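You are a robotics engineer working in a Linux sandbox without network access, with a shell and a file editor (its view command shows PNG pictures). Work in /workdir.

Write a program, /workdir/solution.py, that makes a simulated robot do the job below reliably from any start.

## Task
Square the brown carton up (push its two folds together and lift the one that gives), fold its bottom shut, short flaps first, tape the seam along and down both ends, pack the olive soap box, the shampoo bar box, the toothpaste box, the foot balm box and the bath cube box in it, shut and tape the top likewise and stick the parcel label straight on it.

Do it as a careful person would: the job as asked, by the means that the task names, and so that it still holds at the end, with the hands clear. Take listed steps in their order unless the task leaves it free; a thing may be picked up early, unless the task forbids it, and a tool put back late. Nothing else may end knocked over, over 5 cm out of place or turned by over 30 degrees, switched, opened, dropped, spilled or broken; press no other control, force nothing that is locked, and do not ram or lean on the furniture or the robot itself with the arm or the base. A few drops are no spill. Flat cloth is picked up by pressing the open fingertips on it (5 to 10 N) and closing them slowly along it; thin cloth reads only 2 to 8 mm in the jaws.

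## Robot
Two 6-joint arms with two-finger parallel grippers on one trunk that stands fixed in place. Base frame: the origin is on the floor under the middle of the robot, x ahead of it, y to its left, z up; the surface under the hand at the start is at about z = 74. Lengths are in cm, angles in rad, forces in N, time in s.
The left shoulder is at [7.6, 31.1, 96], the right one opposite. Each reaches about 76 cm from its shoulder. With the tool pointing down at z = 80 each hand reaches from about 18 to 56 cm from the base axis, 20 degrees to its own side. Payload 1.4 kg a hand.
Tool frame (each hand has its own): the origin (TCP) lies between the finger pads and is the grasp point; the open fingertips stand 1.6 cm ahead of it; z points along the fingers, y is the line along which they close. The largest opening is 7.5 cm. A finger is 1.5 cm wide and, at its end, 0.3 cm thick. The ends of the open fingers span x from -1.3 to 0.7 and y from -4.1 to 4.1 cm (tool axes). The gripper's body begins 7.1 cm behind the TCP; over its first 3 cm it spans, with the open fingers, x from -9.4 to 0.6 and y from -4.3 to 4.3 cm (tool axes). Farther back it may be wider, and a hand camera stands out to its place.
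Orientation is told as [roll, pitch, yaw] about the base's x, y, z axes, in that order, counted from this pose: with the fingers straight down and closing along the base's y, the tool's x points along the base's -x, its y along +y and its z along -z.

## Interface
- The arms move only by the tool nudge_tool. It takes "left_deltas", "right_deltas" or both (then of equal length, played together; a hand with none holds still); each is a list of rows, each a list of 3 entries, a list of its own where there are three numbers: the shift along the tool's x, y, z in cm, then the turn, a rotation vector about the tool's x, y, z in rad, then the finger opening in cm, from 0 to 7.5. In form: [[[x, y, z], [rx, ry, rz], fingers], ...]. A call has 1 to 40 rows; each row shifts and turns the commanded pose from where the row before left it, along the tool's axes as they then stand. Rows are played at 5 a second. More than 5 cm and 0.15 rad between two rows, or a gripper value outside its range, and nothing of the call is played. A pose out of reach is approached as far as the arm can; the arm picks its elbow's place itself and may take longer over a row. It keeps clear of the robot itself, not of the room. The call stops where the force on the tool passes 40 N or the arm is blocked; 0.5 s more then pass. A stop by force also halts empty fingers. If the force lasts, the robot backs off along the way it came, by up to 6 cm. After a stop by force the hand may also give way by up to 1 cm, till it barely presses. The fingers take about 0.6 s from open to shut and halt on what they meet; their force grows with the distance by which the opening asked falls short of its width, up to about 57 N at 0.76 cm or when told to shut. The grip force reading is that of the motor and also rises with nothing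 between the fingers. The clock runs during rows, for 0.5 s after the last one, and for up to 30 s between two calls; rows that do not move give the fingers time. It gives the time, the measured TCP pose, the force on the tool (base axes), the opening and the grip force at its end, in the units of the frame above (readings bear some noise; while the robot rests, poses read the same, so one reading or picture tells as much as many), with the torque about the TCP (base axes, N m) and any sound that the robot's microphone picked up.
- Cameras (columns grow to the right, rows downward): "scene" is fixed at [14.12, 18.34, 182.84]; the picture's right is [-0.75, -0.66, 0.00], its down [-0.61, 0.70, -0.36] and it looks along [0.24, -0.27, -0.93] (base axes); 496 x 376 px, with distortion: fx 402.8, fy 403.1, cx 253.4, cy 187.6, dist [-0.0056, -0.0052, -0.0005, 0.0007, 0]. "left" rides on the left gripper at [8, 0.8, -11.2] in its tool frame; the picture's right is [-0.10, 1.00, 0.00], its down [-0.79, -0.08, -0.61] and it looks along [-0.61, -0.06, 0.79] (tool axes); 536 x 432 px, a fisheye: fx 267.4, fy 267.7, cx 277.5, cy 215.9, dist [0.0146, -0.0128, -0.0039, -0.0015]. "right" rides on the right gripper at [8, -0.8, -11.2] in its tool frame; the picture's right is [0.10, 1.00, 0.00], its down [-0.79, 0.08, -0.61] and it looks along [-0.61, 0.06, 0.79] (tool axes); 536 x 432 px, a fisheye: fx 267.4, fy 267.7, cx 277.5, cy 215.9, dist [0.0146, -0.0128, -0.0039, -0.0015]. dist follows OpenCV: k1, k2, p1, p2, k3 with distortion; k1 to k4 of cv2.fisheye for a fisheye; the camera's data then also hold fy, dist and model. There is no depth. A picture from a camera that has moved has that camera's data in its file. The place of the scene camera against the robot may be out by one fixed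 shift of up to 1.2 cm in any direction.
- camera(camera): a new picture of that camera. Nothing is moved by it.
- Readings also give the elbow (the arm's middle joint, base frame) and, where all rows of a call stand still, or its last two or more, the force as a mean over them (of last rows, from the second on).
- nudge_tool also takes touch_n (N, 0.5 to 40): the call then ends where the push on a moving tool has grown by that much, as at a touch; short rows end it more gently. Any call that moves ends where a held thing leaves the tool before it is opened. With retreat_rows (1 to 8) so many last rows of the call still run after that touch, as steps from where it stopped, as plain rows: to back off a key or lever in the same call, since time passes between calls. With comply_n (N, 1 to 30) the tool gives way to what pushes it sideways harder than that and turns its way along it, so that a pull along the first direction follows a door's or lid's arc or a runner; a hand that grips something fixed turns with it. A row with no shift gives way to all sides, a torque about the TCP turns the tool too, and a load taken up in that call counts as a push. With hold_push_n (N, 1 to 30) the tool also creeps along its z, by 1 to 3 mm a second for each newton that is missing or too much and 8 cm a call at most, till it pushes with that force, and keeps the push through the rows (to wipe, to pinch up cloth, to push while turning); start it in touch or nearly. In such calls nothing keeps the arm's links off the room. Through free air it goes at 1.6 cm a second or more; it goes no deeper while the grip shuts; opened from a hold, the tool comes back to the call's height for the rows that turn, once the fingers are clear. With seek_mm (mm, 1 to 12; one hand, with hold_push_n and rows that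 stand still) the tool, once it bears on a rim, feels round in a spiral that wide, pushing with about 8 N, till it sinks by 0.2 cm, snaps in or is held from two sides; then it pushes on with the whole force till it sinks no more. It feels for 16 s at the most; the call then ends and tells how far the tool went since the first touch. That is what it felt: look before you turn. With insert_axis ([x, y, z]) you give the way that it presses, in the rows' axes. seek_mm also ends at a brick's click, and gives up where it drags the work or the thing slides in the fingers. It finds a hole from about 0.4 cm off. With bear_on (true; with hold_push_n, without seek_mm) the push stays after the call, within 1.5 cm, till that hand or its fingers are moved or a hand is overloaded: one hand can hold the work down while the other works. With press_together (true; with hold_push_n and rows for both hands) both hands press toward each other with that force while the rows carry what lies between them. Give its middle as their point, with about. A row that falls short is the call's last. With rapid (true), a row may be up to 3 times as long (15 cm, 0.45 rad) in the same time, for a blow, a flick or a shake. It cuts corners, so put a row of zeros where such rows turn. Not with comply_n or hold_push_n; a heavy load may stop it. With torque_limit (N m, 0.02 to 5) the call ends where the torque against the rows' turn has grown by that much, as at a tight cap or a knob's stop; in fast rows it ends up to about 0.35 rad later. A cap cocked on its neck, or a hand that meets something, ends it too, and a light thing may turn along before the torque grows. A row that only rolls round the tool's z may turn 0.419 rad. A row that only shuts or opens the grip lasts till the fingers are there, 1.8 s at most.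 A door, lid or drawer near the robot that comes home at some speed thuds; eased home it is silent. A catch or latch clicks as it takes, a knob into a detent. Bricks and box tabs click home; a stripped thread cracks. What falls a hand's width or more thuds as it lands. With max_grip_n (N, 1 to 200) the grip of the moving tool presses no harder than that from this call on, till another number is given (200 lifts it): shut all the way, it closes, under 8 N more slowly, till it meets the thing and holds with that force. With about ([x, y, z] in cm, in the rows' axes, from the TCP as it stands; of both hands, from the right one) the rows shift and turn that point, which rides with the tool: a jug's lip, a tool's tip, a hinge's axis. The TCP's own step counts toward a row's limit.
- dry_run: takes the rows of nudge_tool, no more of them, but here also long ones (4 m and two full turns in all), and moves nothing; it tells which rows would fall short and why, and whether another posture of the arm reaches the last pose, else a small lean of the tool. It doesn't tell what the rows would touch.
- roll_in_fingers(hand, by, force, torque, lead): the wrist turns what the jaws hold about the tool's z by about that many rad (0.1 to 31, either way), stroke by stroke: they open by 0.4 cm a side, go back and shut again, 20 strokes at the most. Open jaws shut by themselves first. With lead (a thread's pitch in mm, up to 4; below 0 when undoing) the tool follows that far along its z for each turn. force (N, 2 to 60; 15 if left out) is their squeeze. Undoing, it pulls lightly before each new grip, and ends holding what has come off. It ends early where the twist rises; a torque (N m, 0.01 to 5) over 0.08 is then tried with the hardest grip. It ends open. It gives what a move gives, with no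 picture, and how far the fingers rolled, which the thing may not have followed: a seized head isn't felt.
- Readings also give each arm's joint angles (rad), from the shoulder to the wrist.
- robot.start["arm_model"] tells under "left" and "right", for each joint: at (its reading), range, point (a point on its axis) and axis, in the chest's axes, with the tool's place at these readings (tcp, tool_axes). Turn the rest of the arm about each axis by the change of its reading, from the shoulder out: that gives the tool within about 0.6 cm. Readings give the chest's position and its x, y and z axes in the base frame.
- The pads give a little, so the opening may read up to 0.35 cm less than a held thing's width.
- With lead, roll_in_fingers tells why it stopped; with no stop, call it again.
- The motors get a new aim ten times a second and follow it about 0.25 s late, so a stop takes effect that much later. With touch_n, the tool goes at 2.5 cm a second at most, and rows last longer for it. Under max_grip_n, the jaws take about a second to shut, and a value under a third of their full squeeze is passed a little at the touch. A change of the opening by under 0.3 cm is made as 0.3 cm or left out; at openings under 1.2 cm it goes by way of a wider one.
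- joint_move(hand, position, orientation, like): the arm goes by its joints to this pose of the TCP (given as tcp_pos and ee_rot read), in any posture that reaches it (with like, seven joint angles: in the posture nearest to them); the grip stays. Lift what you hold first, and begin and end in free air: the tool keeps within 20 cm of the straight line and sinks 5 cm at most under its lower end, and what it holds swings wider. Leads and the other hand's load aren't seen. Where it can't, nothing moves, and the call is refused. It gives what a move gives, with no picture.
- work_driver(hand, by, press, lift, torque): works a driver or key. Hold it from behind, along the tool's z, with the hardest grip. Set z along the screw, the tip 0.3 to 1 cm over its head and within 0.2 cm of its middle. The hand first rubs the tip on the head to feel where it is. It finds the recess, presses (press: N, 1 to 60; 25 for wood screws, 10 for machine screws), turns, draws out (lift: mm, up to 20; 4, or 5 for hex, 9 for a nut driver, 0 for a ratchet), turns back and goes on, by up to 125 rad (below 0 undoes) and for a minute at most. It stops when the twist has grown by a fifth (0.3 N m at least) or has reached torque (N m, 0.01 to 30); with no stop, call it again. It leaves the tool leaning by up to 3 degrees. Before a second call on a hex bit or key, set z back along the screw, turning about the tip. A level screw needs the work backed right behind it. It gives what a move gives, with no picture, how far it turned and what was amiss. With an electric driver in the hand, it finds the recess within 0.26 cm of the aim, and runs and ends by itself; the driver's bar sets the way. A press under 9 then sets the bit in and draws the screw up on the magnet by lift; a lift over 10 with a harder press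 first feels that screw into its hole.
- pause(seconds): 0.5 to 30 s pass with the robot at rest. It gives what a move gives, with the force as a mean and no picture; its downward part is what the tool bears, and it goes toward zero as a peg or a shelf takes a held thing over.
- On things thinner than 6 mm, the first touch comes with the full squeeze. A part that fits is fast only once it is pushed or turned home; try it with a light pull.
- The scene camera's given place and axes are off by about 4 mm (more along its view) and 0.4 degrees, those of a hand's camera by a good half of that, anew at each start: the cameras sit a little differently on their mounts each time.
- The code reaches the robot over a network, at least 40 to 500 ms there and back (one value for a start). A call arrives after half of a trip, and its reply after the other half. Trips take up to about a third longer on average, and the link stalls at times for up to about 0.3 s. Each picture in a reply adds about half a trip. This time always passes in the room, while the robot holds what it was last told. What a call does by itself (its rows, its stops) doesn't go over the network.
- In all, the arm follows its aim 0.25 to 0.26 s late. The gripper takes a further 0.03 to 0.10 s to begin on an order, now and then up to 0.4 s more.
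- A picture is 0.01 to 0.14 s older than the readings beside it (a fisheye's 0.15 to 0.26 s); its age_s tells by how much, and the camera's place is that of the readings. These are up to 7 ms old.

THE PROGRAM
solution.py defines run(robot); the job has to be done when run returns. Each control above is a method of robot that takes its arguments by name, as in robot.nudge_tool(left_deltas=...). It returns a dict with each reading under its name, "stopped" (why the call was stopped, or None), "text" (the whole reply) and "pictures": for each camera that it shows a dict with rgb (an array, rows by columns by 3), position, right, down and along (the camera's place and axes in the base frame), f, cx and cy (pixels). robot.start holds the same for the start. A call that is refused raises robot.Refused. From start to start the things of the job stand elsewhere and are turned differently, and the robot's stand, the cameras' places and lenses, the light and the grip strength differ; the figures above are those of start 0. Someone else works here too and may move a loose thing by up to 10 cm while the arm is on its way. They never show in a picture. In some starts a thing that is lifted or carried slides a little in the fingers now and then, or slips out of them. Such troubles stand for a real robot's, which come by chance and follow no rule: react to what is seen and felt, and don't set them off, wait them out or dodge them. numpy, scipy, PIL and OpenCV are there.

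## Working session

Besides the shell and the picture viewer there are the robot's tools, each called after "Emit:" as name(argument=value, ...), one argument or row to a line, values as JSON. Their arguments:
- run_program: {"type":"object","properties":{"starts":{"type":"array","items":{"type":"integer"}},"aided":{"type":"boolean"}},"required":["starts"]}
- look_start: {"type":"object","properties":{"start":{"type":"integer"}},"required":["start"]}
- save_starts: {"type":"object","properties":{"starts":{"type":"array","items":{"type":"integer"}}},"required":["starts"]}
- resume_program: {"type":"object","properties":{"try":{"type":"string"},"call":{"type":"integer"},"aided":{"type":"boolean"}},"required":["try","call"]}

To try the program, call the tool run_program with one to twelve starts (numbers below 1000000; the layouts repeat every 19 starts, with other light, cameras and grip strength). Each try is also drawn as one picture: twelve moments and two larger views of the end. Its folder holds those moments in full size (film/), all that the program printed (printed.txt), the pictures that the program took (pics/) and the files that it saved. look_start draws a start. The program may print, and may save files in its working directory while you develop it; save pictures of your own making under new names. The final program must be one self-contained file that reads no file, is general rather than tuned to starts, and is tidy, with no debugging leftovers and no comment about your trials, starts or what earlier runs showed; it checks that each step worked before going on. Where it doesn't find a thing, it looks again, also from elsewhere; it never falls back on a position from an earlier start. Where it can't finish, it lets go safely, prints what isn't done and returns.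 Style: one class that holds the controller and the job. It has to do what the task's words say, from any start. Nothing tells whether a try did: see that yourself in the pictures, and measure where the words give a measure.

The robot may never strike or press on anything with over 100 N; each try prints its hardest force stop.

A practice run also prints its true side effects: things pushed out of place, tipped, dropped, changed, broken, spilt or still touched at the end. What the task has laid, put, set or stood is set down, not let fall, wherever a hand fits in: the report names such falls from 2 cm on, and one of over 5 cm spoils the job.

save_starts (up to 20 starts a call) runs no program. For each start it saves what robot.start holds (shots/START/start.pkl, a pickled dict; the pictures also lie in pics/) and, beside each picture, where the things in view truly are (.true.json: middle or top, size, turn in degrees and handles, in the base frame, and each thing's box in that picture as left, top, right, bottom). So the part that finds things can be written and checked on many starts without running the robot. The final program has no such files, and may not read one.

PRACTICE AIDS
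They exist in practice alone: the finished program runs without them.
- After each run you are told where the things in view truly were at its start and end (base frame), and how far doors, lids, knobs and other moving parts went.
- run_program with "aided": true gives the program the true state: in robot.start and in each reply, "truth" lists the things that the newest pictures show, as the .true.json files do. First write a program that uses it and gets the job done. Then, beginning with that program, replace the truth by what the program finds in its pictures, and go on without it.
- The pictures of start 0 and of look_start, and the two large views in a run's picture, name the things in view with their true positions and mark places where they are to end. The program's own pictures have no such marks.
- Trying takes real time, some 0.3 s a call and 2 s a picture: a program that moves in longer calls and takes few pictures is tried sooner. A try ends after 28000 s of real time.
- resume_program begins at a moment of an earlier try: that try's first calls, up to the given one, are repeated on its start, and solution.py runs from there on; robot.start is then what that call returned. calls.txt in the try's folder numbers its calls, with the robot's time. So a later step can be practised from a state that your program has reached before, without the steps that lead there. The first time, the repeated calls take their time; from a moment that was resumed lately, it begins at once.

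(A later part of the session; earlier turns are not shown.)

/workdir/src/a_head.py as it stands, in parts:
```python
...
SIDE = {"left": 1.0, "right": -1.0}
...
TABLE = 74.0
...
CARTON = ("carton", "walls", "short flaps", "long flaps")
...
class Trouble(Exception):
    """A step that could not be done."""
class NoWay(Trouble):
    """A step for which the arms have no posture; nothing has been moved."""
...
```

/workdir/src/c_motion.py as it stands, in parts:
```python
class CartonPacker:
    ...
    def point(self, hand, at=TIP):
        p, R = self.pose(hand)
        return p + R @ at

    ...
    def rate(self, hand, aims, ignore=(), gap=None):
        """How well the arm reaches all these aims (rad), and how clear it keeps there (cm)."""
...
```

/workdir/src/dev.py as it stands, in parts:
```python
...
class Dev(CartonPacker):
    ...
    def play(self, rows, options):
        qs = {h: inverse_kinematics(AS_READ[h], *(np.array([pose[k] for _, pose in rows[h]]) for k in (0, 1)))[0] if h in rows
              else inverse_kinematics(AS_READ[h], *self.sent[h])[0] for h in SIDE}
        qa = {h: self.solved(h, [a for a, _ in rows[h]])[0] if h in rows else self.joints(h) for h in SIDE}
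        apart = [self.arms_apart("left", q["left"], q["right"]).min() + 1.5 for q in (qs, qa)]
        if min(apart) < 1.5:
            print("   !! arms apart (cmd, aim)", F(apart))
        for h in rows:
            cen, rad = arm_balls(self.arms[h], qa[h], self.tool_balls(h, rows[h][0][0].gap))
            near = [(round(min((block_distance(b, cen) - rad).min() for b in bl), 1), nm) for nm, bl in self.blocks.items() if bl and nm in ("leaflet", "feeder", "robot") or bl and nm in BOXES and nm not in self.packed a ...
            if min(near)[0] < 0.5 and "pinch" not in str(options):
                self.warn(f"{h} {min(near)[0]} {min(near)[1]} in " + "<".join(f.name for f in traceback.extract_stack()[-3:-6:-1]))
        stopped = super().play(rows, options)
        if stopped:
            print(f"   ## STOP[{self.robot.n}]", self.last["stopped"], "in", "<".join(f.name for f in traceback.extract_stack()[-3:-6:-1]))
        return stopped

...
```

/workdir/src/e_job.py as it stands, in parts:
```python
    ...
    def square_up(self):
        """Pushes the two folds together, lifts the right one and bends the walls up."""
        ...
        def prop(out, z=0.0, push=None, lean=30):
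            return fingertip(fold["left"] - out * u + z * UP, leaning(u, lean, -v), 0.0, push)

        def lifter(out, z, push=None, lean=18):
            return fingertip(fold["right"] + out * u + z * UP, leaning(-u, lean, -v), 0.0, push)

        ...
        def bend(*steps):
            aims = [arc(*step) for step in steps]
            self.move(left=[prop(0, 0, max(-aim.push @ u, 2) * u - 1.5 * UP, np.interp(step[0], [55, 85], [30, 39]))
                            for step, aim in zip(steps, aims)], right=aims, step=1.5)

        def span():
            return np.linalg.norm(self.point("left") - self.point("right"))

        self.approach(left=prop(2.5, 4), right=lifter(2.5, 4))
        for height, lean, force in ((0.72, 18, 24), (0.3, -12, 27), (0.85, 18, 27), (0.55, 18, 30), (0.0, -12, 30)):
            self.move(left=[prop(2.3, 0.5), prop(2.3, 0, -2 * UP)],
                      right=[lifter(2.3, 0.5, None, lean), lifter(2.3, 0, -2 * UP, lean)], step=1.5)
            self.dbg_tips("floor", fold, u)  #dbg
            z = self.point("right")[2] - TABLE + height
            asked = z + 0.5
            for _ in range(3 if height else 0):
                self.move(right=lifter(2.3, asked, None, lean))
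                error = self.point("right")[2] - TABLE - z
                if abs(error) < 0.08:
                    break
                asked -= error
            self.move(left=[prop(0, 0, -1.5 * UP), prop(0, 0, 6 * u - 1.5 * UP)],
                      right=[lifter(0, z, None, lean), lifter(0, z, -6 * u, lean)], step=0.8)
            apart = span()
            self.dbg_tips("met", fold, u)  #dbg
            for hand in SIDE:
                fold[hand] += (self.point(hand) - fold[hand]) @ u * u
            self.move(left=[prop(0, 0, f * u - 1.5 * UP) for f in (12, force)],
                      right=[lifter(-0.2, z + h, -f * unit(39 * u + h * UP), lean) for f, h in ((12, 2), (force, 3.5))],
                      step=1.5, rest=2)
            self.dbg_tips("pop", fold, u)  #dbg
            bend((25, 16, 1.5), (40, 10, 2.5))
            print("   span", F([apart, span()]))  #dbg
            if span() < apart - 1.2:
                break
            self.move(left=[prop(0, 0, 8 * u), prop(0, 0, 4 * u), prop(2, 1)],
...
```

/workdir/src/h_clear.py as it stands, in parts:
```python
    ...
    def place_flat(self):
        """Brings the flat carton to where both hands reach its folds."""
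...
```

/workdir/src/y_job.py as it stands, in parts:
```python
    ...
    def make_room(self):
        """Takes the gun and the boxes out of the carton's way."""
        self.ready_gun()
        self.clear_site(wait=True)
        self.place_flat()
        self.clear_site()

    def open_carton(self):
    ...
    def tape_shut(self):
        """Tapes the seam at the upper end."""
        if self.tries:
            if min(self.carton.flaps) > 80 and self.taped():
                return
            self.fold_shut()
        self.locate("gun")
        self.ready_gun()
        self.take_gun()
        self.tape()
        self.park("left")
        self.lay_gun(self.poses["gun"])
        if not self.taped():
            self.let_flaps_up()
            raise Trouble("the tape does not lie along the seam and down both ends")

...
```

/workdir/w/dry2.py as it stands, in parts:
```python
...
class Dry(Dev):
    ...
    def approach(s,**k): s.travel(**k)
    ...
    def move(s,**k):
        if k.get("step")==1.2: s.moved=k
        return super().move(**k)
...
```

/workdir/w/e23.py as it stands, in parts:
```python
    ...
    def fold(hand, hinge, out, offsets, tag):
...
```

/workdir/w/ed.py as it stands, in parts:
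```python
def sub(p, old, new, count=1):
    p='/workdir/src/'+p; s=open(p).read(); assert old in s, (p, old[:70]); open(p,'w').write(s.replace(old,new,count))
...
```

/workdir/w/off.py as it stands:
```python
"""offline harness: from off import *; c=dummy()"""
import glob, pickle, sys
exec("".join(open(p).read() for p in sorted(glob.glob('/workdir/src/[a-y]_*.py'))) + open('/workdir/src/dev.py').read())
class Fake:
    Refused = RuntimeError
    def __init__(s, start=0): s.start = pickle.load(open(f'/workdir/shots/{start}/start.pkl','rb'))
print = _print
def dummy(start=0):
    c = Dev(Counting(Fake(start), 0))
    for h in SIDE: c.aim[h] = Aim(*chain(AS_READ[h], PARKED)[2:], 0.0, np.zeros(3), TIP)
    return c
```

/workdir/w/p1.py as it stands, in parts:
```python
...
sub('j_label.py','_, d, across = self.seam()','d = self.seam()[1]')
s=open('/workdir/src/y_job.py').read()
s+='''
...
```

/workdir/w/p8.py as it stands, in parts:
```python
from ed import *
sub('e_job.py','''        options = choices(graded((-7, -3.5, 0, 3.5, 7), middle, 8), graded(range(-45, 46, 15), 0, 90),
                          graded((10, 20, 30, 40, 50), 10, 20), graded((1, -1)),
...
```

View /workdir/w/m.png

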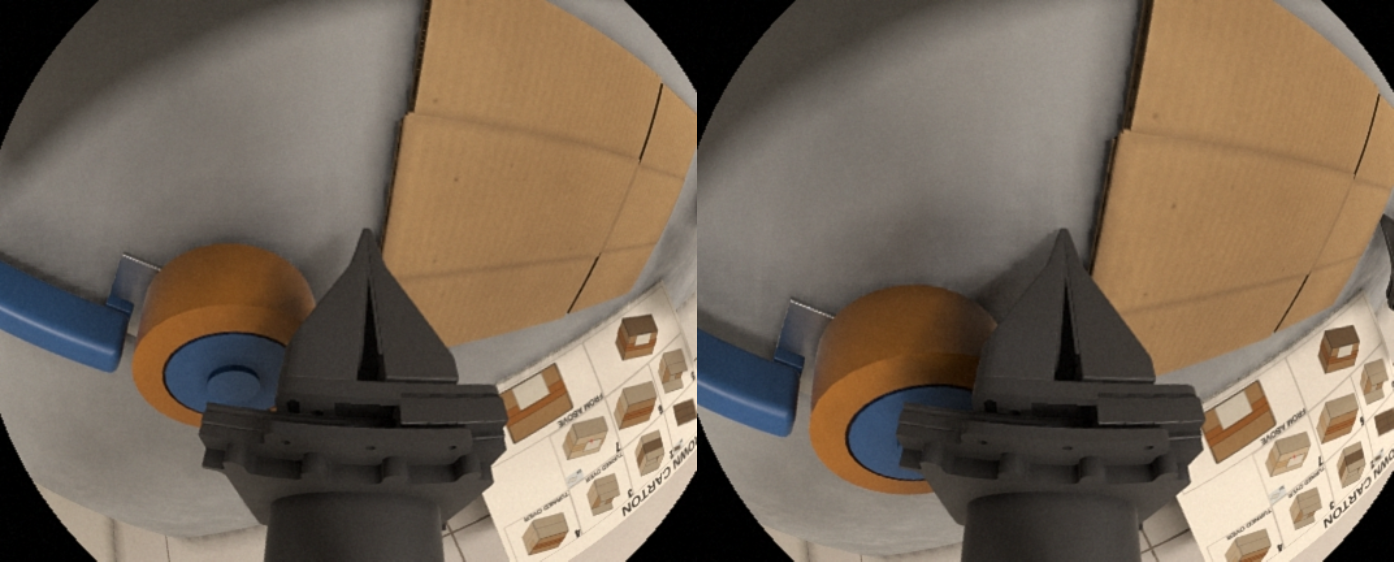

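```bash
cd /workdir; cat src/i_gun.py; cat w/dry3.py; grep -n "gun\|flat" runs/077_start217/log.txt | head -40 | cut -c1-160
```

```text
    # ---------------------------------------------------------------- the tape gun

    @staticmethod
    def gun_aim(centre, R, lean=18, side=1, gap=0.0):
        """The tool at the gun's handle, leaning toward its nose; for taping, with the camera on that side (1)."""
        hold = leaning(AHEAD, lean, side * AHEAD)
        return Aim(centre + R @ GUN_GRIP, R @ hold, gap, None, hold.T @ (GUN_ROLLER - GUN_GRIP))

    def at_gun(self, pose, grip, *heights, gap=0.0):
        """The aims at and over the gun as it lies there."""
        return [self.gun_aim(np.array([*pose[:2], 76.9 + z]), turned(UP, pose[2]), *grip, gap) for z in heights]

    def take_gun(self, grip=(18, 1), lift=8):
        self.travel(right=self.at_gun(self.poses["gun"], grip, 8, gap=6.0), rest=2)
        self.confirm("gun", "right")
        if self.gun_home is None:
            self.gun_home = self.poses["gun"]
        self.move(right=self.at_gun(self.poses["gun"], grip, 4, 0, gap=6.0), step=2.0)
        self.fingers("right", 3.2, rest=1, max_grip_n=200)
        self.fingers("right", 0.0)
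        self.dbg("gun", "right")  #dbg
        if abs(self.opening("right") - 2.2) > 0.4:
            raise Trouble("the tape gun's handle is not in the fingers")
        hold = self.gun_aim(np.zeros(3), np.eye(3), *grip)
        balls = np.column_stack([(GUN_BALLS[:, :3] - hold.p) @ hold.R, GUN_BALLS[:, 3]])
        self.held["right"] = Load(balls, (np.array([1.0, 0.0, -0.3]) - hold.p) @ hold.R, 4.5)
        self.carrying["right"] = "gun", grip
        del self.blocks["gun"]
        self.move(right=self.at_gun(self.poses["gun"], grip, lift), step=2.0)

    def lay_gun(self, pose, lift=7):
        over, near, down = self.at_gun(pose, self.carrying["right"][1], lift, 1.5, 0)
        self.travel(right=over)
        self.move(right=near, step=2.0)
        self.move(right=down._replace(push=-5.5 * UP), step=0.5)
        self.held["right"] = self.carrying["right"] = None
        self.move(right=down)
        self.fingers("right", 6.0)
        self.set_pose("gun", pose)
        self.move(right=self.shifted("right", 8 * UP))
        self.dbg_thing("gun", pose)  #dbg

    def shift_gun(self, pose):
        """Lays the gun there, by whichever grip serves both places."""
        def plan(_, *grip):
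            return [aim for place in (self.poses["gun"], pose) for aim in self.at_gun(place, grip, 8, 0, gap=6.0)]

        options = choices(graded((10, 20, 30, 40), 20, 40), graded((-1, 1)))
        self.take_gun(self.choose(["right"], plan, options, "move the tape gun", ignore=("gun", "table", *CARTON))[1], 4)
        self.lay_gun(pose, 4)

    def ready_gun(self):
        """Sees to it that the gun lies out of the way, and such that the hand can take it for taping."""
        def plan(_, *pose):
            return self.at_gun(pose, (18, 1), 8, 0, gap=6.0)

        def fits(pose, slack):
            points = outline(moved(bulk_of("gun"), *pose)[::8], 4.0)
            return (self.rate("right", plan("right", *pose), ("gun", "table", *CARTON))[0] > 0.02 + 0.06 * slack
                    and block_distance(site, points).min() > 2 * slack and self.room(points, ("gun",)) > 3 * slack - 1
                    and (not slack or self.table_margin([pose[:2]]) > min(margin, 6)))

        home = self.poses["gun"]
        site = level_block(*self.site("flat")[0], TABLE, (36, 52, 20))
        margin = self.table_margin([home[:2]])
        if not fits(home, 0):
            options = choices(graded(range(-12, 13, 3), 0, 10), graded(range(-21, 10, 3), 0, 10), graded(range(0, 71, 5), 0, 40))
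            pose = next((home + change for _, change in options if fits(home + change, 1)), None)
            if pose is None:
                raise Trouble("there is no room for the tape gun")
            self.shift_gun(pose)

    def return_gun(self):
        """Lays the gun back where it was."""
        for _ in range(3):
            self.locate("gun")
            off = self.poses["gun"] - self.gun_home
            if np.hypot(*off[:2]) < 2.0 and abs(wrapped(off[2])) < 12:
                return
            self.shift_gun(self.gun_home)
        raise Trouble("the tape gun does not come to lie where it was")
"""dry3.py 077_223:p2,077_226:p2 'stage;stage' [-v] : plans from a real state"""
from dry2 import *
from off import _print
def state(a):
    run,name=a.split(':'); run=run.replace('_','_start'); N=int(run.split('start')[1])%19
    n,name,st,last=pickle.load(open(f'/workdir/runs/{run}/state_{name}.pkl','rb'))
    r=Perfect(N); c=Dry.__new__(Dry); c.robot=Counting(r,n); c.robot.truth=None; r.c=c; c.last=last; c.__dict__.update(revive(st)); c.acts=[]
    c.view=developed(r.start['pictures']['scene'],balls_at({})); return c
if __name__=="__main__":
  for a in sys.argv[1].split(','):
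    t0=time.time(); c=state(a)
    try:
        for st in sys.argv[2].split(";"): eval("c."+st)
        res="ok"
    except Trouble as e: res="TROUBLE "+st+" "+str(e)+" | "+" < ".join(f.name for f in traceback.extract_tb(e.__traceback__)[::-1][:4])
    _print(a,res,*c.acts,f"cpu={time.time()-t0:.0f}",flush=True)
3:   find[2s] gun 0.72/0.99/(0.0) (36 -45 -1) err (0.6 -0.1 0.6)
4:   find[2s] flat 0.76/0.86/(0.0) (32 -18 -76) err (0.6 0.2 0.0)
35:   find[49s] gun 0.72/0.99/(0.0) (36 -45 -1) err (0.6 -0.1 0.6)
36:   find[49s] flat 0.76/0.87/(0.0) (32 -18 -76) err (0.6 0.2 0.0)
44:   choose move the tape gun [(-0.0, 'right', (20, -1))]
45:   find[51h] gun 0.00/0.86/(-0.0) (36 -45 -1) err (0.5 0.1 0.6)
46:  T54 gun wall=2  ([29.3, -10.4, 74.2], -76.0, 0) 
48:   laid[61] gun (36 -42 19) err (0.9 -0.1 0.6)
64:   find[90s] flat 0.74/0.85/(0.0) (32 -18 -76) err (0.4 0.4 -0.4)
65:   pair slide the flat carton -0.13 {'left': (12, 180, 0, 0), 'right': (12, 180, 0, 0)} ['(0.22 1.15)', '(0.77 1.15)']
71:   find[97s] flat 0.81/0.96/(0.0) (39 -9 -110) err (0.4 0.3 0.5)
72:   pair slide the flat carton -0.17 {'left': (12, 180, 10, 0), 'right': (12, 180, 0, 0)} ['(0.57 1.03)', '(0.77 1.15)']
78:   find[104s] flat 0.81/0.98/(0.0) (41 -8 -111) err (0.4 0.3 0.2)
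81:   find[105s] flat 0.81/0.98/(0.0) (41 -8 -111) err (0.4 0.3 0.2)
87:   find[121s] flat 0.78/0.89/(0.0) (35 -20 -105) err (0.2 0.1 -0.2)
88:   pair slide the flat carton -0.2 {'left': (12, 180, 10, 0), 'right': (12, 180, 0, 0)} ['(0.24 1.03)', '(0.77 1.15)']
94:   find[128s] flat 0.83/0.99/(0.0) (41 -8 -110) err (0.5 0.3 0.7)
101:   find[146s] flat 0.56/0.48/(-0.0) (41 -8 -108) err (0.5 0.5 0.9)
102:   find[146s] flat 0.56/0.48/(-0.0) (41 -8 -108) err (0.5 0.5 0.9)
103:   find[148h] flat 0.59/0.76/(-0.6) (43 -3 -110) err (2.1 5.0 -0.8)
104:   find[149s] gun 0.00/0.05/(0.0) (36 -43 22) at (36.0 -42.9 22.2)
105:   find[149s] gun 0.71/0.99/(0.0) (33 -48 33) at (33.3 -48.4 33.1)
111:   find[151s] flat 0.55/0.50/(0.0) (43 -4 -108) err (1.8 4.2 0.7)
112:   find[151s] flat 0.56/0.48/(-0.0) (41 -8 -108) err (0.5 0.5 0.9)
113:   find[153h] flat 0.53/0.70/(-0.4) (41 -6 -109) err (0.3 2.7 -0.2)
121:   find[169s] flat 0.65/0.68/(-0.0) (38 -16 -108) err (2.1 -0.1 0.9)
122:   pair slide the flat carton -0.22 {'left': (12, 180, 10, 0), 'right': (12, 180, 0, 0)} ['(0.24 1.03)', '(0.80 1.15)']
128:   find[176s] flat 0.78/0.95/(0.0) (40 -11 -111) err (0.5 0.2 0.9)
189:   find[254s] gun 0.00/0.99/(0.0) (33 -48 33) err (0.6 -0.2 0.1)
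226:   find[282s] gun 0.71/0.99/(0.0) (33 -48 33) err (0.6 -0.2 0.1)
227:   find[284h] gun 0.00/0.92/(0.5) (33 -48 33) err (0.7 -0.1 -0.3)
228:  T287 gun wall=0 ftf=2 ([35.0, -14.0, 87.1], -33.0, 90) 
258:   laid[325] gun (33 -48 33) err (1.0 0.4 -0.3)
293:   find[366s] gun 0.00/0.99/(0.0) (33 -49 33) err (0.6 -0.2 -0.3)
306:   find[376s] gun 0.00/0.99/(0.0) (33 -49 33) err (0.6 -0.2 -0.3)
319:   find[386s] gun 0.00/0.99/(0.0) (33 -49 33) err (0.6 -0.2 -0.2)
332:   find[396s] gun 0.00/0.99/(0.0) (33 -49 33) err (0.6 -0.2 -0.3)
```

```bash
cd /workdir; grep -n "def bulk_of" -A16 src/b_sight.py; grep -n "def looks_of" -A28 src/b_sight.py; cat w/dry2.py; cat w/par.sh
```

```text
208:def bulk_of(name):
209-    """The room that a thing takes up, as it lies at the origin."""
210-    if name in BOXES:
211-        return [level_block(0, 0, TABLE + BOXES[name][2] / 2, BOXES[name])]
212-    if name == "leaflet":
213-        return [Block(np.array([8.6, 0.0, 86.1]), turned([0, 1, 0], 35.6), np.array([1.8, 22.5, 17.0]))]
214-    nose = [level_block(11.5, -3.6, 76.9, (7.6, 4.0, 5.8), -20)] if name == "gun" else []
215-    return [block for _, blocks in looks_of(name) for block in blocks][:8] + nose
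216-
217-
218-def onto(view, points, z):
219-    """Where the sight lines to these points meet a level plane."""
220-    return view.position + (points - view.position) * (z - view.position[2]) / (points[..., 2:] - view.position[2])
221-
222-
223-def from_above(view, image, z, middle, reach, screens):
224-    """A picture laid onto a level plane, three pixels a centimetre, and where the table is in sight through it."""
188:def looks_of(name):
189-    """A thing's parts by colour, from the lowest up, as it lies at the origin."""
190-    if name == "toothpaste box":
191-        return [("pale", [level_block(0, 0, TABLE + BOXES[name][2], (*BOXES[name][:2], 0.02))])]
192-    if name in BOXES:
193-        return [(name, bulk_of(name))]
194-    if name == "gun":
195-        roll, hub = ([level_block(3.7, 1.05, z, (wide, 0.27 * wide, high), yaw) for yaw in range(0, 180, 30)]
196-                     for wide, z, high in ((10.4, 76.9, 4.9), (6.9, 79.4, 0.1)))
197-        handle = [level_block(-8.9, -1.66, 76.9, size) for size in ((12.8, 2.2, 2.5), (12.8, 1.4, 3.3))]
198-        return [("handle", handle), ("tape", roll), ("handle", hub)]
199-    if name == "feeder":
200-        return [("dark", [level_block(2.6, 0, 77.7, (11.8, 12, 7.4))]), ("white", [level_block(0, 0, 81.5, LABEL)])]
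201-    if name == "label":
202-        return [("white", [level_block(0, 0, TABLE + 2 * HINGE[1] + CARD, LABEL)])]
203-    if name == "leaflet":
204-        return [("print", [SHEET])]
205-    return [("card", [level_block(0, 0, 74.5, (39, 26, 1.0))])]
206-
207-
208-def bulk_of(name):
209-    """The room that a thing takes up, as it lies at the origin."""
210-    if name in BOXES:
211-        return [level_block(0, 0, TABLE + BOXES[name][2] / 2, BOXES[name])]
212-    if name == "leaflet":
213-        return [Block(np.array([8.6, 0.0, 86.1]), turned([0, 1, 0], 35.6), np.array([1.8, 22.5, 17.0]))]
214-    nose = [level_block(11.5, -3.6, 76.9, (7.6, 4.0, 5.8), -20)] if name == "gun" else []
215-    return [block for _, blocks in looks_of(name) for block in blocks][:8] + nose
216-
"""planning check with a perfect robot and no pictures: dry2.py layouts 'stage,stage' [-v]"""
from vis import *
from s12 import truth
import time
V='-v' in sys.argv
import off; _print=off._print
if not V: off.print=lambda *a: None
class Perfect:
    Refused=RuntimeError
    def __init__(s,N): s.start=pickle.load(open(f'/workdir/shots/{N}/start.pkl','rb')); s.t=0
    def reply(s):
        c=s.c; d=dict(c.last,stopped=None,text="snap",truth=None,time_s=s.t)
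        for h in SIDE:
            p,R=chain(AS_READ[h],c.joints(h))[2:]; d[h+"_tcp_pos"]=p; d[h+"_ee_rot"]=Rotation.from_matrix(R@TOOL_DOWN.T).as_euler("xyz"); d[h+"_finger_gap"]=c.aim[h].gap or (c.w if h==c.wh and c.w else 0.2)
        return d
    def nudge_tool(s,**k): s.t+=0.8+0.2*len(k.get("left_deltas") or k.get("right_deltas")); return s.reply()
    def pause(s,seconds): s.t+=seconds; return s.reply()
class Dry(Dev):
    w,wh=0,None
    def look(s,cam): return s.view
    def refine(s,name,*a,**k): return s.find(name)
    def find(s,name,*a,**k):
        if name not in s.blocks and name!="flat": s.set_pose(name,s.poses[name])
        return True
    def see_carton(s,*a,**k): s.park(); return s.view
    def approach(s,**k): s.travel(**k)
    def contents(s): s.park(); s.k=getattr(s,'k',0)+1; return np.full((30,40,3),s.k)
    def label_shows(s): s.park(); return 'label' in s.poses
    def lay_label(s): super().lay_label(); s.set_pose('label',[*(s.seam()[0]+3.5*s.carton.R[:,1])[:2],bearing(s.carton.R[:,0])])
    def take_label(s): s.w=0; super().take_label()
    def let_go(s,*a): s.w=0; super().let_go(*a)
    def taped(s): s.dbg_inspect(); return True
    def dbg_trouble(s,e): raise e
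    def dbg_pictures(s): pass
    def pack_all(s):
        for n in PLACES: s.pack_box(n)
    def dbg_label(s,w): pass
    def dbg_packed(s): pass
    def dbg_inspect(s): s.acts.append("see"+"".join(h[0] for h in SIDE if any(s.look_at(h, s.seam()[0] + 12 * SIDE[h]*s.seam()[1] - 4 * UP, far, face=SIDE[h]*s.seam()[1]) for far in (24,20,28)) and not s.park(h)))
    def warn(s,t):
        k=t.split(" ",2)[2]
        if k not in s.__dict__.setdefault("warned",[]) and not ("box" in k and "put_aside" in k) and not ("feeder" in k and "fetch_label" in k): s.warned.append(k); s.acts.append("["+t[0]+t[t.index(" "):].split("<")[0]+"]")
    def pick(s,hand,name,grip): s.wh=hand; s.w=s.box_grip(s.blocks[name][0],*grip)[1]; s.acts.append(hand[0]+":"+name[:4]); super().pick(hand,name,grip)
    def take_gun(s,*a): s.wh,s.w="right",2.2; super().take_gun(*a)
    def lay_gun(s,pose,*a): s.acts.append("gun"+F(s.poses["gun"],0)+F(pose,0)); super().lay_gun(pose,*a); s.w=0
    def slide_flat(s,place,yaw): s.acts.append("flat"+F(place,0)); super().slide_flat(place,yaw)
    def push_round(s,name):
        b=s.blocks[name][0]; p0=s.poses[name]; super().push_round(name); h=[h for h in SIDE if h in s.moved][0]
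        P=[a.p+a.R@TIP for a in s.moved[h]]; turn=2*wrapped(bearing(P[3]-P[2])-bearing(P[2]-P[1]))
        c=P[3]+turned(UP,turn)@(b.centre-P[1]); s.set_pose(name,[*c[:2],p0[2]+turn]); s.acts.append(f"push{h[0]}{name[:4]}{turn:.0f}")
    def move(s,**k):
        if k.get("step")==1.2: s.moved=k
        return super().move(**k)
    def roll(s,*steps,**k):
        a,z=super().roll(*steps,**k)
        return (a,z-3) if len(steps)==1 and len(steps[0])==5 and steps[0][4]==7 and a>12.5 else (a,z)
LEAF={0:(78,-10,-2),1:(64.7,-5.7,-4),2:(76,6.4,0),3:(67.7,.6,-1),4:(75,-1,2),5:(75.6,-3.7,1),6:(73.8,0,-1),7:(65.3,2.4,-2),8:(64.6,-3.5,-1),9:(69.7,1,1),10:(80,-7.7,0),11:(66.7,9,5),12:(65,0,-6),13:(73.6,1,-4),14:(63,-5,2),15:(54.5,-39,-45),16:(79.7,10,1.5),17:(76,-3,0),18:(61,-13,-1)}
GUNS={0:(50,-56,-4),1:(36,-44,22),2:(47,-39,10),3:(36,-48.5,22),4:(49,-54,16),5:(48,-47,16),9:(47,-49,12),11:(43,-39,17),12:(36,-44,12),15:(3.9,-55.5,-54),17:(47.6,-48.2,0)}
def world(N):
    r=Perfect(N); c=Dry(Counting(r,0)); r.c=c; c.acts=[]; T=truth(N); c.robot.truth=list(T.values())
    p=r.start['pictures']['scene']; c.view=v=developed(p,balls_at({}))
    for name in ("feeder","gun","flat",*BOXES):
        t=c.true_of(name)
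        if name=="gun" and N in GUNS: t=GUNS[N]
        if name=="flat" and t is None: t={11:(36,0,-90),16:(51,0,-79)}[N]
        if t is None: t={"gun":(LEAF[N][0]-28,-47,10),"feeder":(28,-57,-50) if N==15 else (60,-38,0)}.get(name,(36,40,0)); _print("   (no truth for",name,")")
        c.set_pose(name,t)
    c.robot.truth=None
    c.set_pose("leaflet",LEAF[N]); c.calibrate=lambda h,names:None; c.survey()
    c.table=np.float32([(np.array([*LEAF[N][:2],0])+turned(UP,LEAF[N][2])@[x,y,0])[:2] for x,y in ((-50,-75),(25,-75),(25,60),(-50,60))])[:,None]
    return c
ALL="make_room();open_carton();fold_shut();tape_shut();turn_over();pack_all();fold_shut();tape_shut();return_gun();stick_label()"
if __name__=="__main__":
  for N in eval(sys.argv[1]):
    t0=time.time(); c=world(N)
    try:
        for st in (ALL if sys.argv[2]=="all" else sys.argv[2]).split(";"): eval("c."+st)
        res="ok"
    except Trouble as e: res="TROUBLE "+st+" "+str(e)+" | "+" < ".join(f.name for f in traceback.extract_tb(e.__traceback__)[::-1][:4])
    _print(N,res,*c.acts,f"t={c.last['time_s']:.0f} calls={c.robot.n} cpu={time.time()-t0:.0f}",flush=True)
#!/bin/bash
# par.sh 'stages' : dry run on all layouts
cd /workdir/w; export OMP_NUM_THREADS=1 OPENBLAS_NUM_THREADS=1
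timeout 570 python3 dry2.py "${2:-list(range(19))}[::2]" "$1" > /tmp/a.txt 2>&1 &
timeout 570 python3 dry2.py "${2:-list(range(19))}[1::2]" "$1" > /tmp/b.txt 2>&1; wait
cat /tmp/a.txt /tmp/b.txt | cut -c1-260 | tail -50
```

```bash
cd /workdir; cat > /tmp/p.py <<'EOF'
from ed import *
sub("i_gun.py", '''*pose)[::8], 4.0)''', '''*pose)[::2], 4.0)''')
sub("e_job.py", '''        self.approach(left=prop(2.5, 4), right=lifter(2.5, 4))
''', '''        if min(self.rate("left", [prop(2.3)], ("table", *CARTON))[1], self.rate("right", [lifter(2.3, 0)], ("table", *CARTON))[1]) < 0:
            raise NoWay("there is no room for the hands at the carton's folds")
        self.approach(left=prop(2.5, 4), right=lifter(2.5, 4))
''')
sub("e_job.py", '''            z = self.point("right")[2] - TABLE + height
''', '''            z = min(self.point("right")[2] - TABLE, 0.6) + height
''')
sub("e_job.py", '''            for hand in SIDE:
                fold[hand] += (self.point(hand) - fold[hand]) @ u * u
''', '''            if apart < 37.0:
                self.move(left=[prop(0, 1.5), prop(2.5, 4)], right=[lifter(0, 2.5, None, lean), lifter(2.5, 4, None, lean)], step=1.5)
                raise Trouble("a fingertip has missed the carton's fold")
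            for hand in SIDE:
                fold[hand] += (self.point(hand) - fold[hand]) @ u * u
''')
sub("e_job.py", '''        for height, lean, force in ((0.72, 18, 24), (0.3, -12, 27), (0.85, 18, 27), (0.55, 18, 30), (0.0, -12, 30)):''',
'''        for height, lean, force in ((0.72 - 0.1 * self.tries, 18, 24), (0.3, -12, 27), (0.85, 18, 27), (0.55, 18, 30), (0.0, -12, 30)):''')
sub("y_job.py", '''            else:
                self.place_flat()
                self.square_up()''', '''            else:
                if self.tries:
                    self.make_room()
                self.place_flat()
                self.square_up()''')
sub("dev.py", '''nm in ("leaflet", "feeder", "robot") or bl''', '''nm in ("leaflet", "feeder", "robot") or bl and nm == "gun" and not any("gun" in f.name for f in traceback.extract_stack()) or bl''')
EOF
cd w; PYTHONPATH=.:$PYTHONPATH python3 /tmp/p.py; sed -i 's/text="snap"/text="heard: rip snap"/' dry2.py; cd ..; python3 build.py w/e42.py; cat src/f_flaps.py
```

```text
    # ---------------------------------------------------------------- shutting and taping

    def at_flap(self, k, posture, bent, push=0.0, off=0.0, along=0.0, outward=0.0):
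        """The aim that has the shut fingertips on the outside of a flap that is bent in so far."""
        spin, lean, sweep = posture
        crease, out = side_of(self.carton, k)
        flap = flap_of(self.carton, k, bent).R
        lean = min(lean, np.interp(bent, [10, 90], [80, 25]) if k % 2 else 171 - bent)
        R = tilted(spin, lean, sweep * np.interp(bent, [60, 130], [1, 0.3]), -out)
        radius = np.interp(bent, [30, 90], [6.7, 5.7]) if k % 2 else 6.3
        edge = TIP + np.array([0.75, 0.3, 0.0]) * np.clip(-5 * flap[:, 0] @ R, -1, 1)
        spot = crease + radius * flap[:, 2] + (0.2 + off) * flap[:, 0] + along * self.seam()[1]
        return fingertip(spot, R, 0.0, outward * flap[:, 2] - push * flap[:, 0], edge)

    def on_flap(self, hand, k):
        """Where the fingertips are about a flap's crease (angle, distance), and how they push across and along it."""
        crease, out = side_of(self.carton, k)
        off, force = self.point(hand, self.aim[hand].at) - crease, self.felt(hand, self.aim[hand].at)
        bent = np.degrees(np.arctan2(-off @ out, off[2]))
        flap = flap_of(self.carton, k, bent).R
        return bent, off @ flap[:, 2], -force @ flap[:, 0], force @ flap[:, 2]

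    def folding(self, angles):
        """Flaps that go through these angles, for each side its own, as obstacles that give way to the fingertips."""
        ways = [[flap_of(self.carton, k, bent) for bent in way] for k, way in angles.items()]
        return [Block(np.array([[flap.centre - 2.0 * flap.R[:, 0]] for flap in way]),
                      np.array([flap.R for flap in way]), way[0].half) for way in ways]

    def shut_short_flaps(self, **last):
        """Pushes the short flaps in and creases them, each hand to its last angle."""
        tube, sides = self.carton, self.ends(self.carton)

        def way(hand, count):
            return np.minimum(np.linspace(0, max(last.values()), count), last[hand])

        def plan(hand, *posture):
            return [self.at_flap(sides[hand], posture, 0, 0, 3.0),
                    *(self.at_flap(sides[hand], posture, bent, 4.5) for bent in way(hand, 6))]

        self.blocks["short flaps"] = self.folding({sides[hand]: [0, *way(hand, 6)] for hand in SIDE})
        try:
            chosen = self.choose_pair(plan, FLAP_POSTURES, "fold the short flaps", ("carton", "walls", *BOXES),
                                      need=1.0, enough=2.0, count=20)
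        finally:
            self.note(tube)

        def both(steps):
            return {hand: [self.at_flap(sides[hand], chosen[hand], *step) for step in steps(hand)] for hand in SIDE}

        self.approach(**both(lambda hand: [(0, 0, 3.0)]))
        self.move(**both(lambda hand: [(bent, min(4.5, bent / 5)) for bent in way(hand, 12)]), step=1.3)
        self.dbg("pushed", *SIDE)  #dbg
        for hand in SIDE:
            bent, far = self.on_flap(hand, sides[hand])[:2]
            if bent < last[hand] - 25 or not 3.5 < far < 8.5:
                raise Trouble("a short flap does not go in")
        self.wait(10)
        self.move(**both(lambda hand: [(last[hand] - back, 0, off) for back, off in
                                       ((12, 0), (30, 0), (45, 0), (58, 0), (60, 2))]), step=2.0)
        flaps = {sides[hand]: 0.75 * (last[hand] - 25) for hand in SIDE}
        self.note(tube._replace(flaps=tuple(flaps.get(k, 0) for k in range(4))))

    def pin_short_flap(self):
        """Presses the right short flap onto the boxes, hard enough to hold the carton still. Gives the way back."""
        top, d, across = self.seam()

        def plan(_, *posture):
            return [fingertip(top + along * d - 2.3 * across + z * UP, tilted(*posture, d), 0.0, -push * UP)
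                    for along, z, push in ((-13, 6, 0), (-8.6, 4, 0), (-8.6, 0, 8), (-8.6, -1.2, 22))]

        self.blocks["long flaps"] += [flap_of(self.carton, self.ends(self.carton, 1)["left"], bent) for bent in (25, 50, 70, 90)]
        options = choices(graded(range(0, 360, 15)), graded(range(-20, 21, 10), 10, 100), graded(range(-20, 21, 10), 0, 50))
        aims = plan("right", *self.choose(["right"], plan, options, "hold the short flap down",
                                          ignore=("carton", "walls", "short flaps", *BOXES), enough=1.5)[1])
        self.approach(right=aims[0])
        self.move(right=aims[1:], step=1.5)
        self.dbg("pinned", "right")  #dbg
        if not -4.0 < self.point("right")[2] - top[2] < 0.2:
            raise Trouble("the short flap is not under the fingertips")
        return aims[1::-1]

    def slipperiness(self, hand, k, along, posture):
        """How readily the fingertips slide on a long flap that they push, for the way the arm gives."""
        aim, flap = self.at_flap(k, posture, 15, 0, 0, along), flap_of(self.carton, k, 15).R
        levers = joint_torques(self.arms[hand], self.solved(hand, [aim])[0][0], aim.p + aim.R @ aim.at, flap[:, [2, 0]])
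        give = levers.T @ (levers / STIFFNESS[:, None])
        steadiness = np.linalg.eigvalsh(np.linalg.pinv(give) + 1.25 * np.array([[0, 1], [1, 0]]))[0]
        return max(1.8 - steadiness, 0) + 5 * abs(give[0, 1])

    def fold_down(self, hands, alongs):
        """Pushes these hands' long flaps down and holds them, in steps from wherever the fingertips have got to.
        Gives the hands' ways back."""
        sides = self.ends(self.carton, 1)
        steps = [(0, 0, 3.0), (0, 0, 0), *((bent, 8.5, 0) for bent in (18, 36, 54, 72)), (90, 16, 0)]

        def aims(hand, option, *part):
            return [self.at_flap(sides[hand], option[1], *step[:3], option[0], *step[3:]) for step in part]

        def plan(hand, *option):
            return aims(hand, option, *steps)

        self.blocks["long flaps"] = self.folding({sides[hand]: [step[0] for step in steps] for hand in hands})
        postures = choices(graded(range(0, 360, 20)), graded(range(40, 81, 10)), graded(range(-60, 61, 15), 0, 150))
        options = {hand: sorted((cost + self.slipperiness(hand, sides[hand], *option), option)
                                for cost, option in choices(alongs, postures)) for hand in hands}
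        rules = dict(ignore=("carton", "walls", "short flaps", *BOXES), enough=2.0)
        try:
            if len(hands) == 2:
                chosen = self.choose_pair(plan, options, "fold the long flaps", need=1.0, count=30, **rules)
            else:
                chosen = dict([self.choose(hands, plan, options[hands[0]], "fold a long flap", **rules)])
        finally:
            self.note(self.carton)
        print("      slip", [F(self.slipperiness(h, sides[h], *o), 2) for h, o in chosen.items()])  #dbg
        (self.approach if len(hands) == 2 else self.travel)(**{hand: plan(hand, *chosen[hand])[0] for hand in hands})
        self.move(**{hand: aims(hand, chosen[hand], steps[1]) for hand in hands}, step=1.5)
        for _ in range(16):
            state = {hand: self.on_flap(hand, sides[hand]) for hand in hands}
            print("      flap", self.robot.n, *[F(s) for s in state.values()], self.truth(quiet=True) and self.flap_angles())  #dbg
            least = min(bent for bent, *_ in state.values())
            if least > 74 or not all(3.0 < far < 8.8 for _, far, *_ in state.values()):
                break
            self.move(**{hand: aims(hand, chosen[hand], (least + 12, np.clip(push, 1, 11), 0, np.clip(outward, -2, 2)))
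                         for hand, (_, _, push, outward) in state.items()}, step=1.5)
        ways = {hand: aims(hand, chosen[hand], (max(least - 8, 0), 2, 0), (max(least - 30, 0), 0, 0), (max(least - 40, 0), 0, 2))
                for hand in hands}
        if least > 74:
            self.move(**{hand: aims(hand, chosen[hand], (90, 10, 0), steps[-1]) for hand in hands}, step=1.5)
            self.dbg("pushed", *hands)  #dbg
        state = {sides[hand]: self.on_flap(hand, sides[hand]) for hand in hands}
        down = [k for k, (bent, far, *_) in state.items() if 76 < bent < 108 and 3.0 < far < 8.8]
        if down:
            self.note(self.carton._replace(flaps=tuple(bent if k % 2 and k not in down else 90
                                                       for k, bent in enumerate(self.carton.flaps))))
        if len(down) < len(hands):
            self.move(**ways, step=1.5)
            raise Trouble("a long flap does not go down")
        return ways

    def let_flaps_up(self):
        """Takes the long flaps that were held down to have sprung back."""
        self.note(self.carton._replace(flaps=tuple(min(bent, 50) if k % 2 else bent
                                                   for k, bent in enumerate(self.carton.flaps))))

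    def shut_long_flaps(self):
        """Pushes the long flaps in. One that is part way in goes first and holds the carton for the other; so does
        the far one where a short flap stands up and has to be held down for it."""
        tube, sides = self.carton, self.ends(self.carton, 1)
        first = max(SIDE, key=lambda hand: tube.flaps[sides[hand]])
        beside = graded((-5, -3.5, -2), -5, 5)
        if tube.flaps[sides[first]] > 30:
            ways = self.fold_down([first], beside)
            ways.update(self.fold_down([OTHER[first]], beside))
        elif tube.shut:
            away = self.pin_short_flap()
            ways = self.fold_down(["left"], beside[:2])
            self.move(right=away, step=2.5)
            ways.update(self.fold_down(["right"], beside))
        else:
            ways = self.fold_down(list(SIDE), graded((0,)))
        self.wait(2)
        self.move(**ways, step=2.0)
        self.let_flaps_up()

    def seam(self):
        """The middle of the shut carton's top, the way along the seam toward the left, and the way across it."""
        d = self.carton.R[:, 0] * np.sign(self.carton.R[1, 0])
        return self.carton.centre + (HINGE[1] + CARD / 2) * UP, d, np.cross(d, UP)

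    def hold_seam(self):
        """Presses both long flaps down with the left hand's two fingers."""
        top, d, _ = self.seam()

        def plan(hand, slant):
            return [fingertip(top + 7.5 * d + z * UP, leaning(-d, slant, d), gap, -push * UP, np.array([0.4, 0.0, 1.6]))
                    for z, gap, push in ((9, 7.5, 0), (4.5, 7.5, 0), (2.8, 6.6, 8), (0.1, 5.6, 16))]

        option = self.choose(["left"], plan, choices(graded(range(0, 51, 10), 30, 40)), "hold the flaps down",
                             ignore=CARTON)[1]
        aims = plan("left", *option)
        self.approach(left=aims[0], ignore=("carton",))
        self.move(left=aims[1:], step=1.2, rest=2)
        if abs(self.point("left", aims[-1].at)[2] - top[2]) > 1.4:
            raise Trouble("the long flaps are not flat under the fingers")
        self.note(self.carton._replace(flaps=(90, 90, 90, 90)))

    def roller(self, along, height, lean, forward=0.0, down=0.0, aside=0.0):
        """The aim that has the gun's roller there at the seam, its handle leaning forward, with that push."""
        top, d, across = self.seam()
        R = turned(d, 3.5) @ turned(across, -lean) @ np.column_stack([-UP, -d, -across])
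        spot = top + along * d + height * UP + (aside + self.roller_offset) * across
        return self.gun_aim(spot - R @ GUN_ROLLER, R)._replace(push=forward * d - down * UP)

    def roll(self, *steps, step=1.5):
        """Takes the roller through these steps. Gives where it is then read: along the seam and over the top."""
        self.move(right=[self.roller(*s) for s in steps], step=step, turn=0.08)
        self.dbg_roller(steps[-1])  #dbg
        top, d, _ = self.seam()
        off = self.point("right", self.aim["right"].at) - top
        return off @ d, off[2]

    def roll_along(self, steps):
        """Takes the roller along the top, step by step, and back a little where no tape is heard to come off.
        Gives its height at the end."""
        k, silent, spare = 0, 0, 2
        while k < len(steps):
            z = self.roll(steps[k])[1]
            if abs(z - steps[k][1]) > 1.5:
                raise Trouble("the roller does not stay on the carton's top")
            k, silent = k + 1, 0 if "rip" in self.last["text"] else silent + 1
            if silent == 3 and spare:
                k, silent, spare = max(k - 4, 0), -2, spare - 1
        return z

    def side_hold(self):
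        """Aims for the left hand to press on the carton's top from the side, out of the gun's way."""
        top, d, across = self.seam()

        def plan(hand, along, spin, lean, sweep):
            R = tilted(spin, lean, sweep, -across)
            return [fingertip(top + along * d + 6.3 * across + z * UP, R, 0.0, -push * UP)
                    for z, push in ((3, 0), (0, 16))]

        later = self.solved("right", [self.roller(*s) for s in ((-2, 1.2, -5), (4, 1.2, 20), (10, 1.2, 42),
                                                                (13, -6, 50), (19, -6, 35))])[0]
        options = choices(graded((-3, 0, 3), 0, 20), graded(range(0, 360, 45)), graded(range(0, 46, 15), 30, 100),
                          graded(range(-45, 46, 15), 0, 100))
        found = self.ranked("left", plan, options, (*CARTON, "arm"), count=60)
        if not found:
            raise Trouble("there is no way to hold the carton for the tape")
        return max(found, key=lambda f: f[0] + min(2.5, self.arms_apart(
            "right", later, self.solved("left", f[2])[0][1], None, 0.0).min()))[2]

    def tape(self):
        """Lays one strip up the right end, along the seam and down the left end, and pulls it off there."""
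        d = self.seam()[1]
        end, leg = LONG + CARD + 1.2, 7.0
        self.roller_offset = 0.0
        steady = self.side_hold()
        self.travel(right=self.roller(-end - 3.5, 4, 8))
        self.hold_seam()
        self.dbg("hold", "left")  #dbg
        self.roll((-8, 4, -5), step=2.5)
        _, level = self.roll((-8, 3.5, -5, 0, 0, -5.5), (-8, 1.2, -5, 0, 3, -5.5))
        if not -0.2 < level < 2.6:
            raise Trouble("the roller does not find the carton's top")
        self.roll((-8, level + 2, -5, 0, 0, -5.5), (-end - 3.5, level + 2, 6), (-end - 3.5, level - leg, -5), step=2.0)
        wall, _ = self.roll((-end, level - leg, -5), (-end, level - leg, -5, 4.5))
        if abs(wall + end) > 2.5:
            raise Trouble("the roller does not find the carton's end")
        _, z = self.roll((wall, level - leg, -5, 7), (wall, level - 3.3, -5, 7, -1))
        self.roll((wall, 2 * level - 5.3 - z, -5, 6.5, -1))
        wall = max(wall, self.roll((wall, level - 2, -5, 0.8))[0] + 0.25)
        for over in (0.7, 1.4, 2.1):
            along, z = self.roll((wall, level + over, -5, 0.5, -0.5), (wall + 1.9 + over / 2, level + over, -5, 0, -0.5))
            if along > wall + 1.6 and self.roll((along, level, -5, 0.5, 2), (along, level, -5, 0.8, 9))[1] > level - 1.2:
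                break
            self.roll((wall - 1, level - 2, -5))
        else:
            raise Trouble("the roller does not get onto the carton")
        self.roll_along([(along, level, -5, 1.2, 11) for along in wall + np.linspace(3.5, 9.5, 5)])
        self.move(left=self.shifted("left", 3 * UP + 1 * d))
        self.travel(left=steady[0]._replace(gap=0.0))
        self.move(left=steady[1], step=1.2)
        self.dbg("steady", "left")  #dbg
        far = wall + 2 * end
        leans, presses = (-1, 4, 10, 17, 25, 33, 42, 50), (11, 11, 11, 10.5, 10, 9.5, 9, 7.5)
        level = self.roll_along([(along, level, lean, 1.2, press)
                                 for along, lean, press in zip(np.linspace(wall + 11, far - 4, 8), leans, presses)])
        for along in np.arange(far - 2.4, far + 3.5, 0.8):
            wall, z = self.roll((along, level, 50, 1, 7))
            if z < level - 1.2:
                break
        else:
            raise Trouble("the roller does not get off the carton")
        self.roll((wall, z, 50), (wall, level - 2.6, 50))
        wall, _ = self.roll((wall - 1.5, level - 2.6, 50, -3, 0.8))
        self.roll((wall, level - 2.4, 50, -5, 0.8), (wall, level - leg - 0.6, 50, -5, 1))
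        self.roll((wall, level - leg, 50), (wall + 1.5, level - leg, 40))
        for out in (3, 5, 7, 9, 11):
            self.roll((wall + out, level - leg + 0.3 * out, 30))
            if "snap" in self.last["text"]:
                break
        self.move(left=steady[0])

    def taped(self):
        """Whether tape shows along the whole seam and down both ends."""
        above = self.see_carton(*part_shut(self.carton))
        top, d, across = self.seam()

        def shows(view, stations):
            points = np.array(stations)[:, None] + np.linspace(-2, 2, 9)[:, None] * across
            tan = sampled(view.tint @ unit(TINTS["tape"]), project(view, points))
            print("      tape", F((tan > 0.62).sum(1), 0), F(np.sort(tan, 1)[:, -4], 2))  #dbg
            return bool(np.all((tan > 0.62).sum(1) >= 4))

        if not shows(above, [top + along * d for along in range(-10, 11, 2)]):
            return False
        for hand, side in SIDE.items():
            edge = top + side * (LONG + CARD) * d
            if any(self.look_at(hand, edge - 4 * UP, far, face=side * d) for far in (24, 20, 28)):
                if not shows(self.look(hand), [edge - down * UP for down in (1.5, 2.5, 3.5)]):
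                    return False
            self.park(hand)
        return True
```

```bash
cd /workdir; grep -h "span" runs/077_start*/log.txt | tr -d '\n'; w/par.sh "make_room();open_carton()"
```

```text
   span (38.6 36.4)   span (38.7 36.6)   span (38.9 36.7)   span (34.4 24.6)   span (38.7 36.6)   span (33.9 24.1)   span (38.8 36.6)   span (33.0 22.3)   span (38.7 36.1)   span (38.8 36.7)   span (38.7 36.5)   span (38.8 36.7)   span (37.3 27.2)   span (38.6 36.5)   span (38.9 36.6)0 ok gun(50 -56 -4)(50 -56 26) l:foot l:toot l:sham flat(44 -11) t=191 calls=73 cpu=6
2 ok gun(47 -39 10)(47 -48 30) l:foot flat(44 -11) t=156 calls=57 cpu=6
4 ok gun(49 -54 16)(49 -54 26) l:oliv l:toot l:bath flat(44 -9) t=192 calls=73 cpu=7
   (no truth for gun )
6 ok gun(46 -47 10)(43 -50 20) l:oliv l:sham l:toot r:foot [r -1.6 foot balm box in move] l:foot flat(44 -11) t=238 calls=91 cpu=9
   (no truth for gun )
8 ok gun(37 -47 10)(37 -47 15) l:sham l:oliv l:foot flat(42 -11) t=197 calls=73 cpu=7
   (no truth for gun )
10 ok gun(52 -47 10)(49 -50 30) l:sham l:foot [r -1.6 olive soap box in move] pushroliv-50 r:oliv [r -1.7 olive soap box in move] l:oliv flat(44 -11) t=240 calls=86 cpu=11
12 ok gun(36 -44 12)(36 -47 17) l:oliv l:bath l:foot flat(42 -11) t=194 calls=73 cpu=7
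   (no truth for gun )
14 TROUBLE open_carton() there is no room for the hands at the carton's folds | square_up < open_carton < <module> < <module> l:sham l:bath l:oliv r:foot [r -1.8 foot balm box in move] l:foot flat(41 -13) [l 0.2 robot in move] [l 0.2 robot in move] t=127 calls
   (no truth for gun )
16 ok gun(52 -47 10)(49 -47 30) l:oliv pushltoot51 l:toot flat(44 -11) t=201 calls=70 cpu=9
   (no truth for gun )
18 ok [r -1.3 feeder in move] gun(33 -47 10)(33 -56 10) l:toot l:oliv l:bath l:sham l:foot flat(41 -9) t=228 calls=89 cpu=9
1 ok gun(36 -44 22)(36 -47 22) l:sham l:toot l:oliv l:foot flat(42 -11) t=208 calls=81 cpu=8
3 ok l:bath l:toot flat(42 -11) t=155 calls=54 cpu=6
5 ok gun(48 -47 16)(48 -50 26) l:oliv l:toot l:foot flat(44 -11) t=191 calls=73 cpu=7
   (no truth for gun )
7 ok gun(37 -47 10)(37 -47 20) l:oliv l:toot l:foot flat(41 -9) t=189 calls=73 cpu=8
9 ok gun(47 -49 12)(47 -49 27) l:sham pushloliv-35 l:oliv [l 0.3 leaflet in move] flat(44 -11) t=195 calls=70 cpu=11
11 ok gun(43 -39 17)(43 -48 22) l:toot flat(44 -11) t=156 calls=57 cpu=6
   (no truth for gun )
13 ok gun(46 -47 10)(46 -47 30) l:toot l:bath r:foot [r -1.7 foot balm box in move] l:foot flat(44 -11) t=222 calls=83 cpu=9
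15 TROUBLE make_room() there is no way to slide the flat carton | choose_pair < slide_flat < slide_flat < place_flat l:sham pushltoot20 r:toot [r -1.7 toothpaste box in move] pushltoot-20 pushltoot-20 r:bath [r -1.7 bath cube box in move] pushlbath-20 pushlbat
17 ok gun(48 -48 0)(45 -48 25) l:sham pushlbath-35 l:bath l:foot flat(44 -11) t=216 calls=78 cpu=10
```

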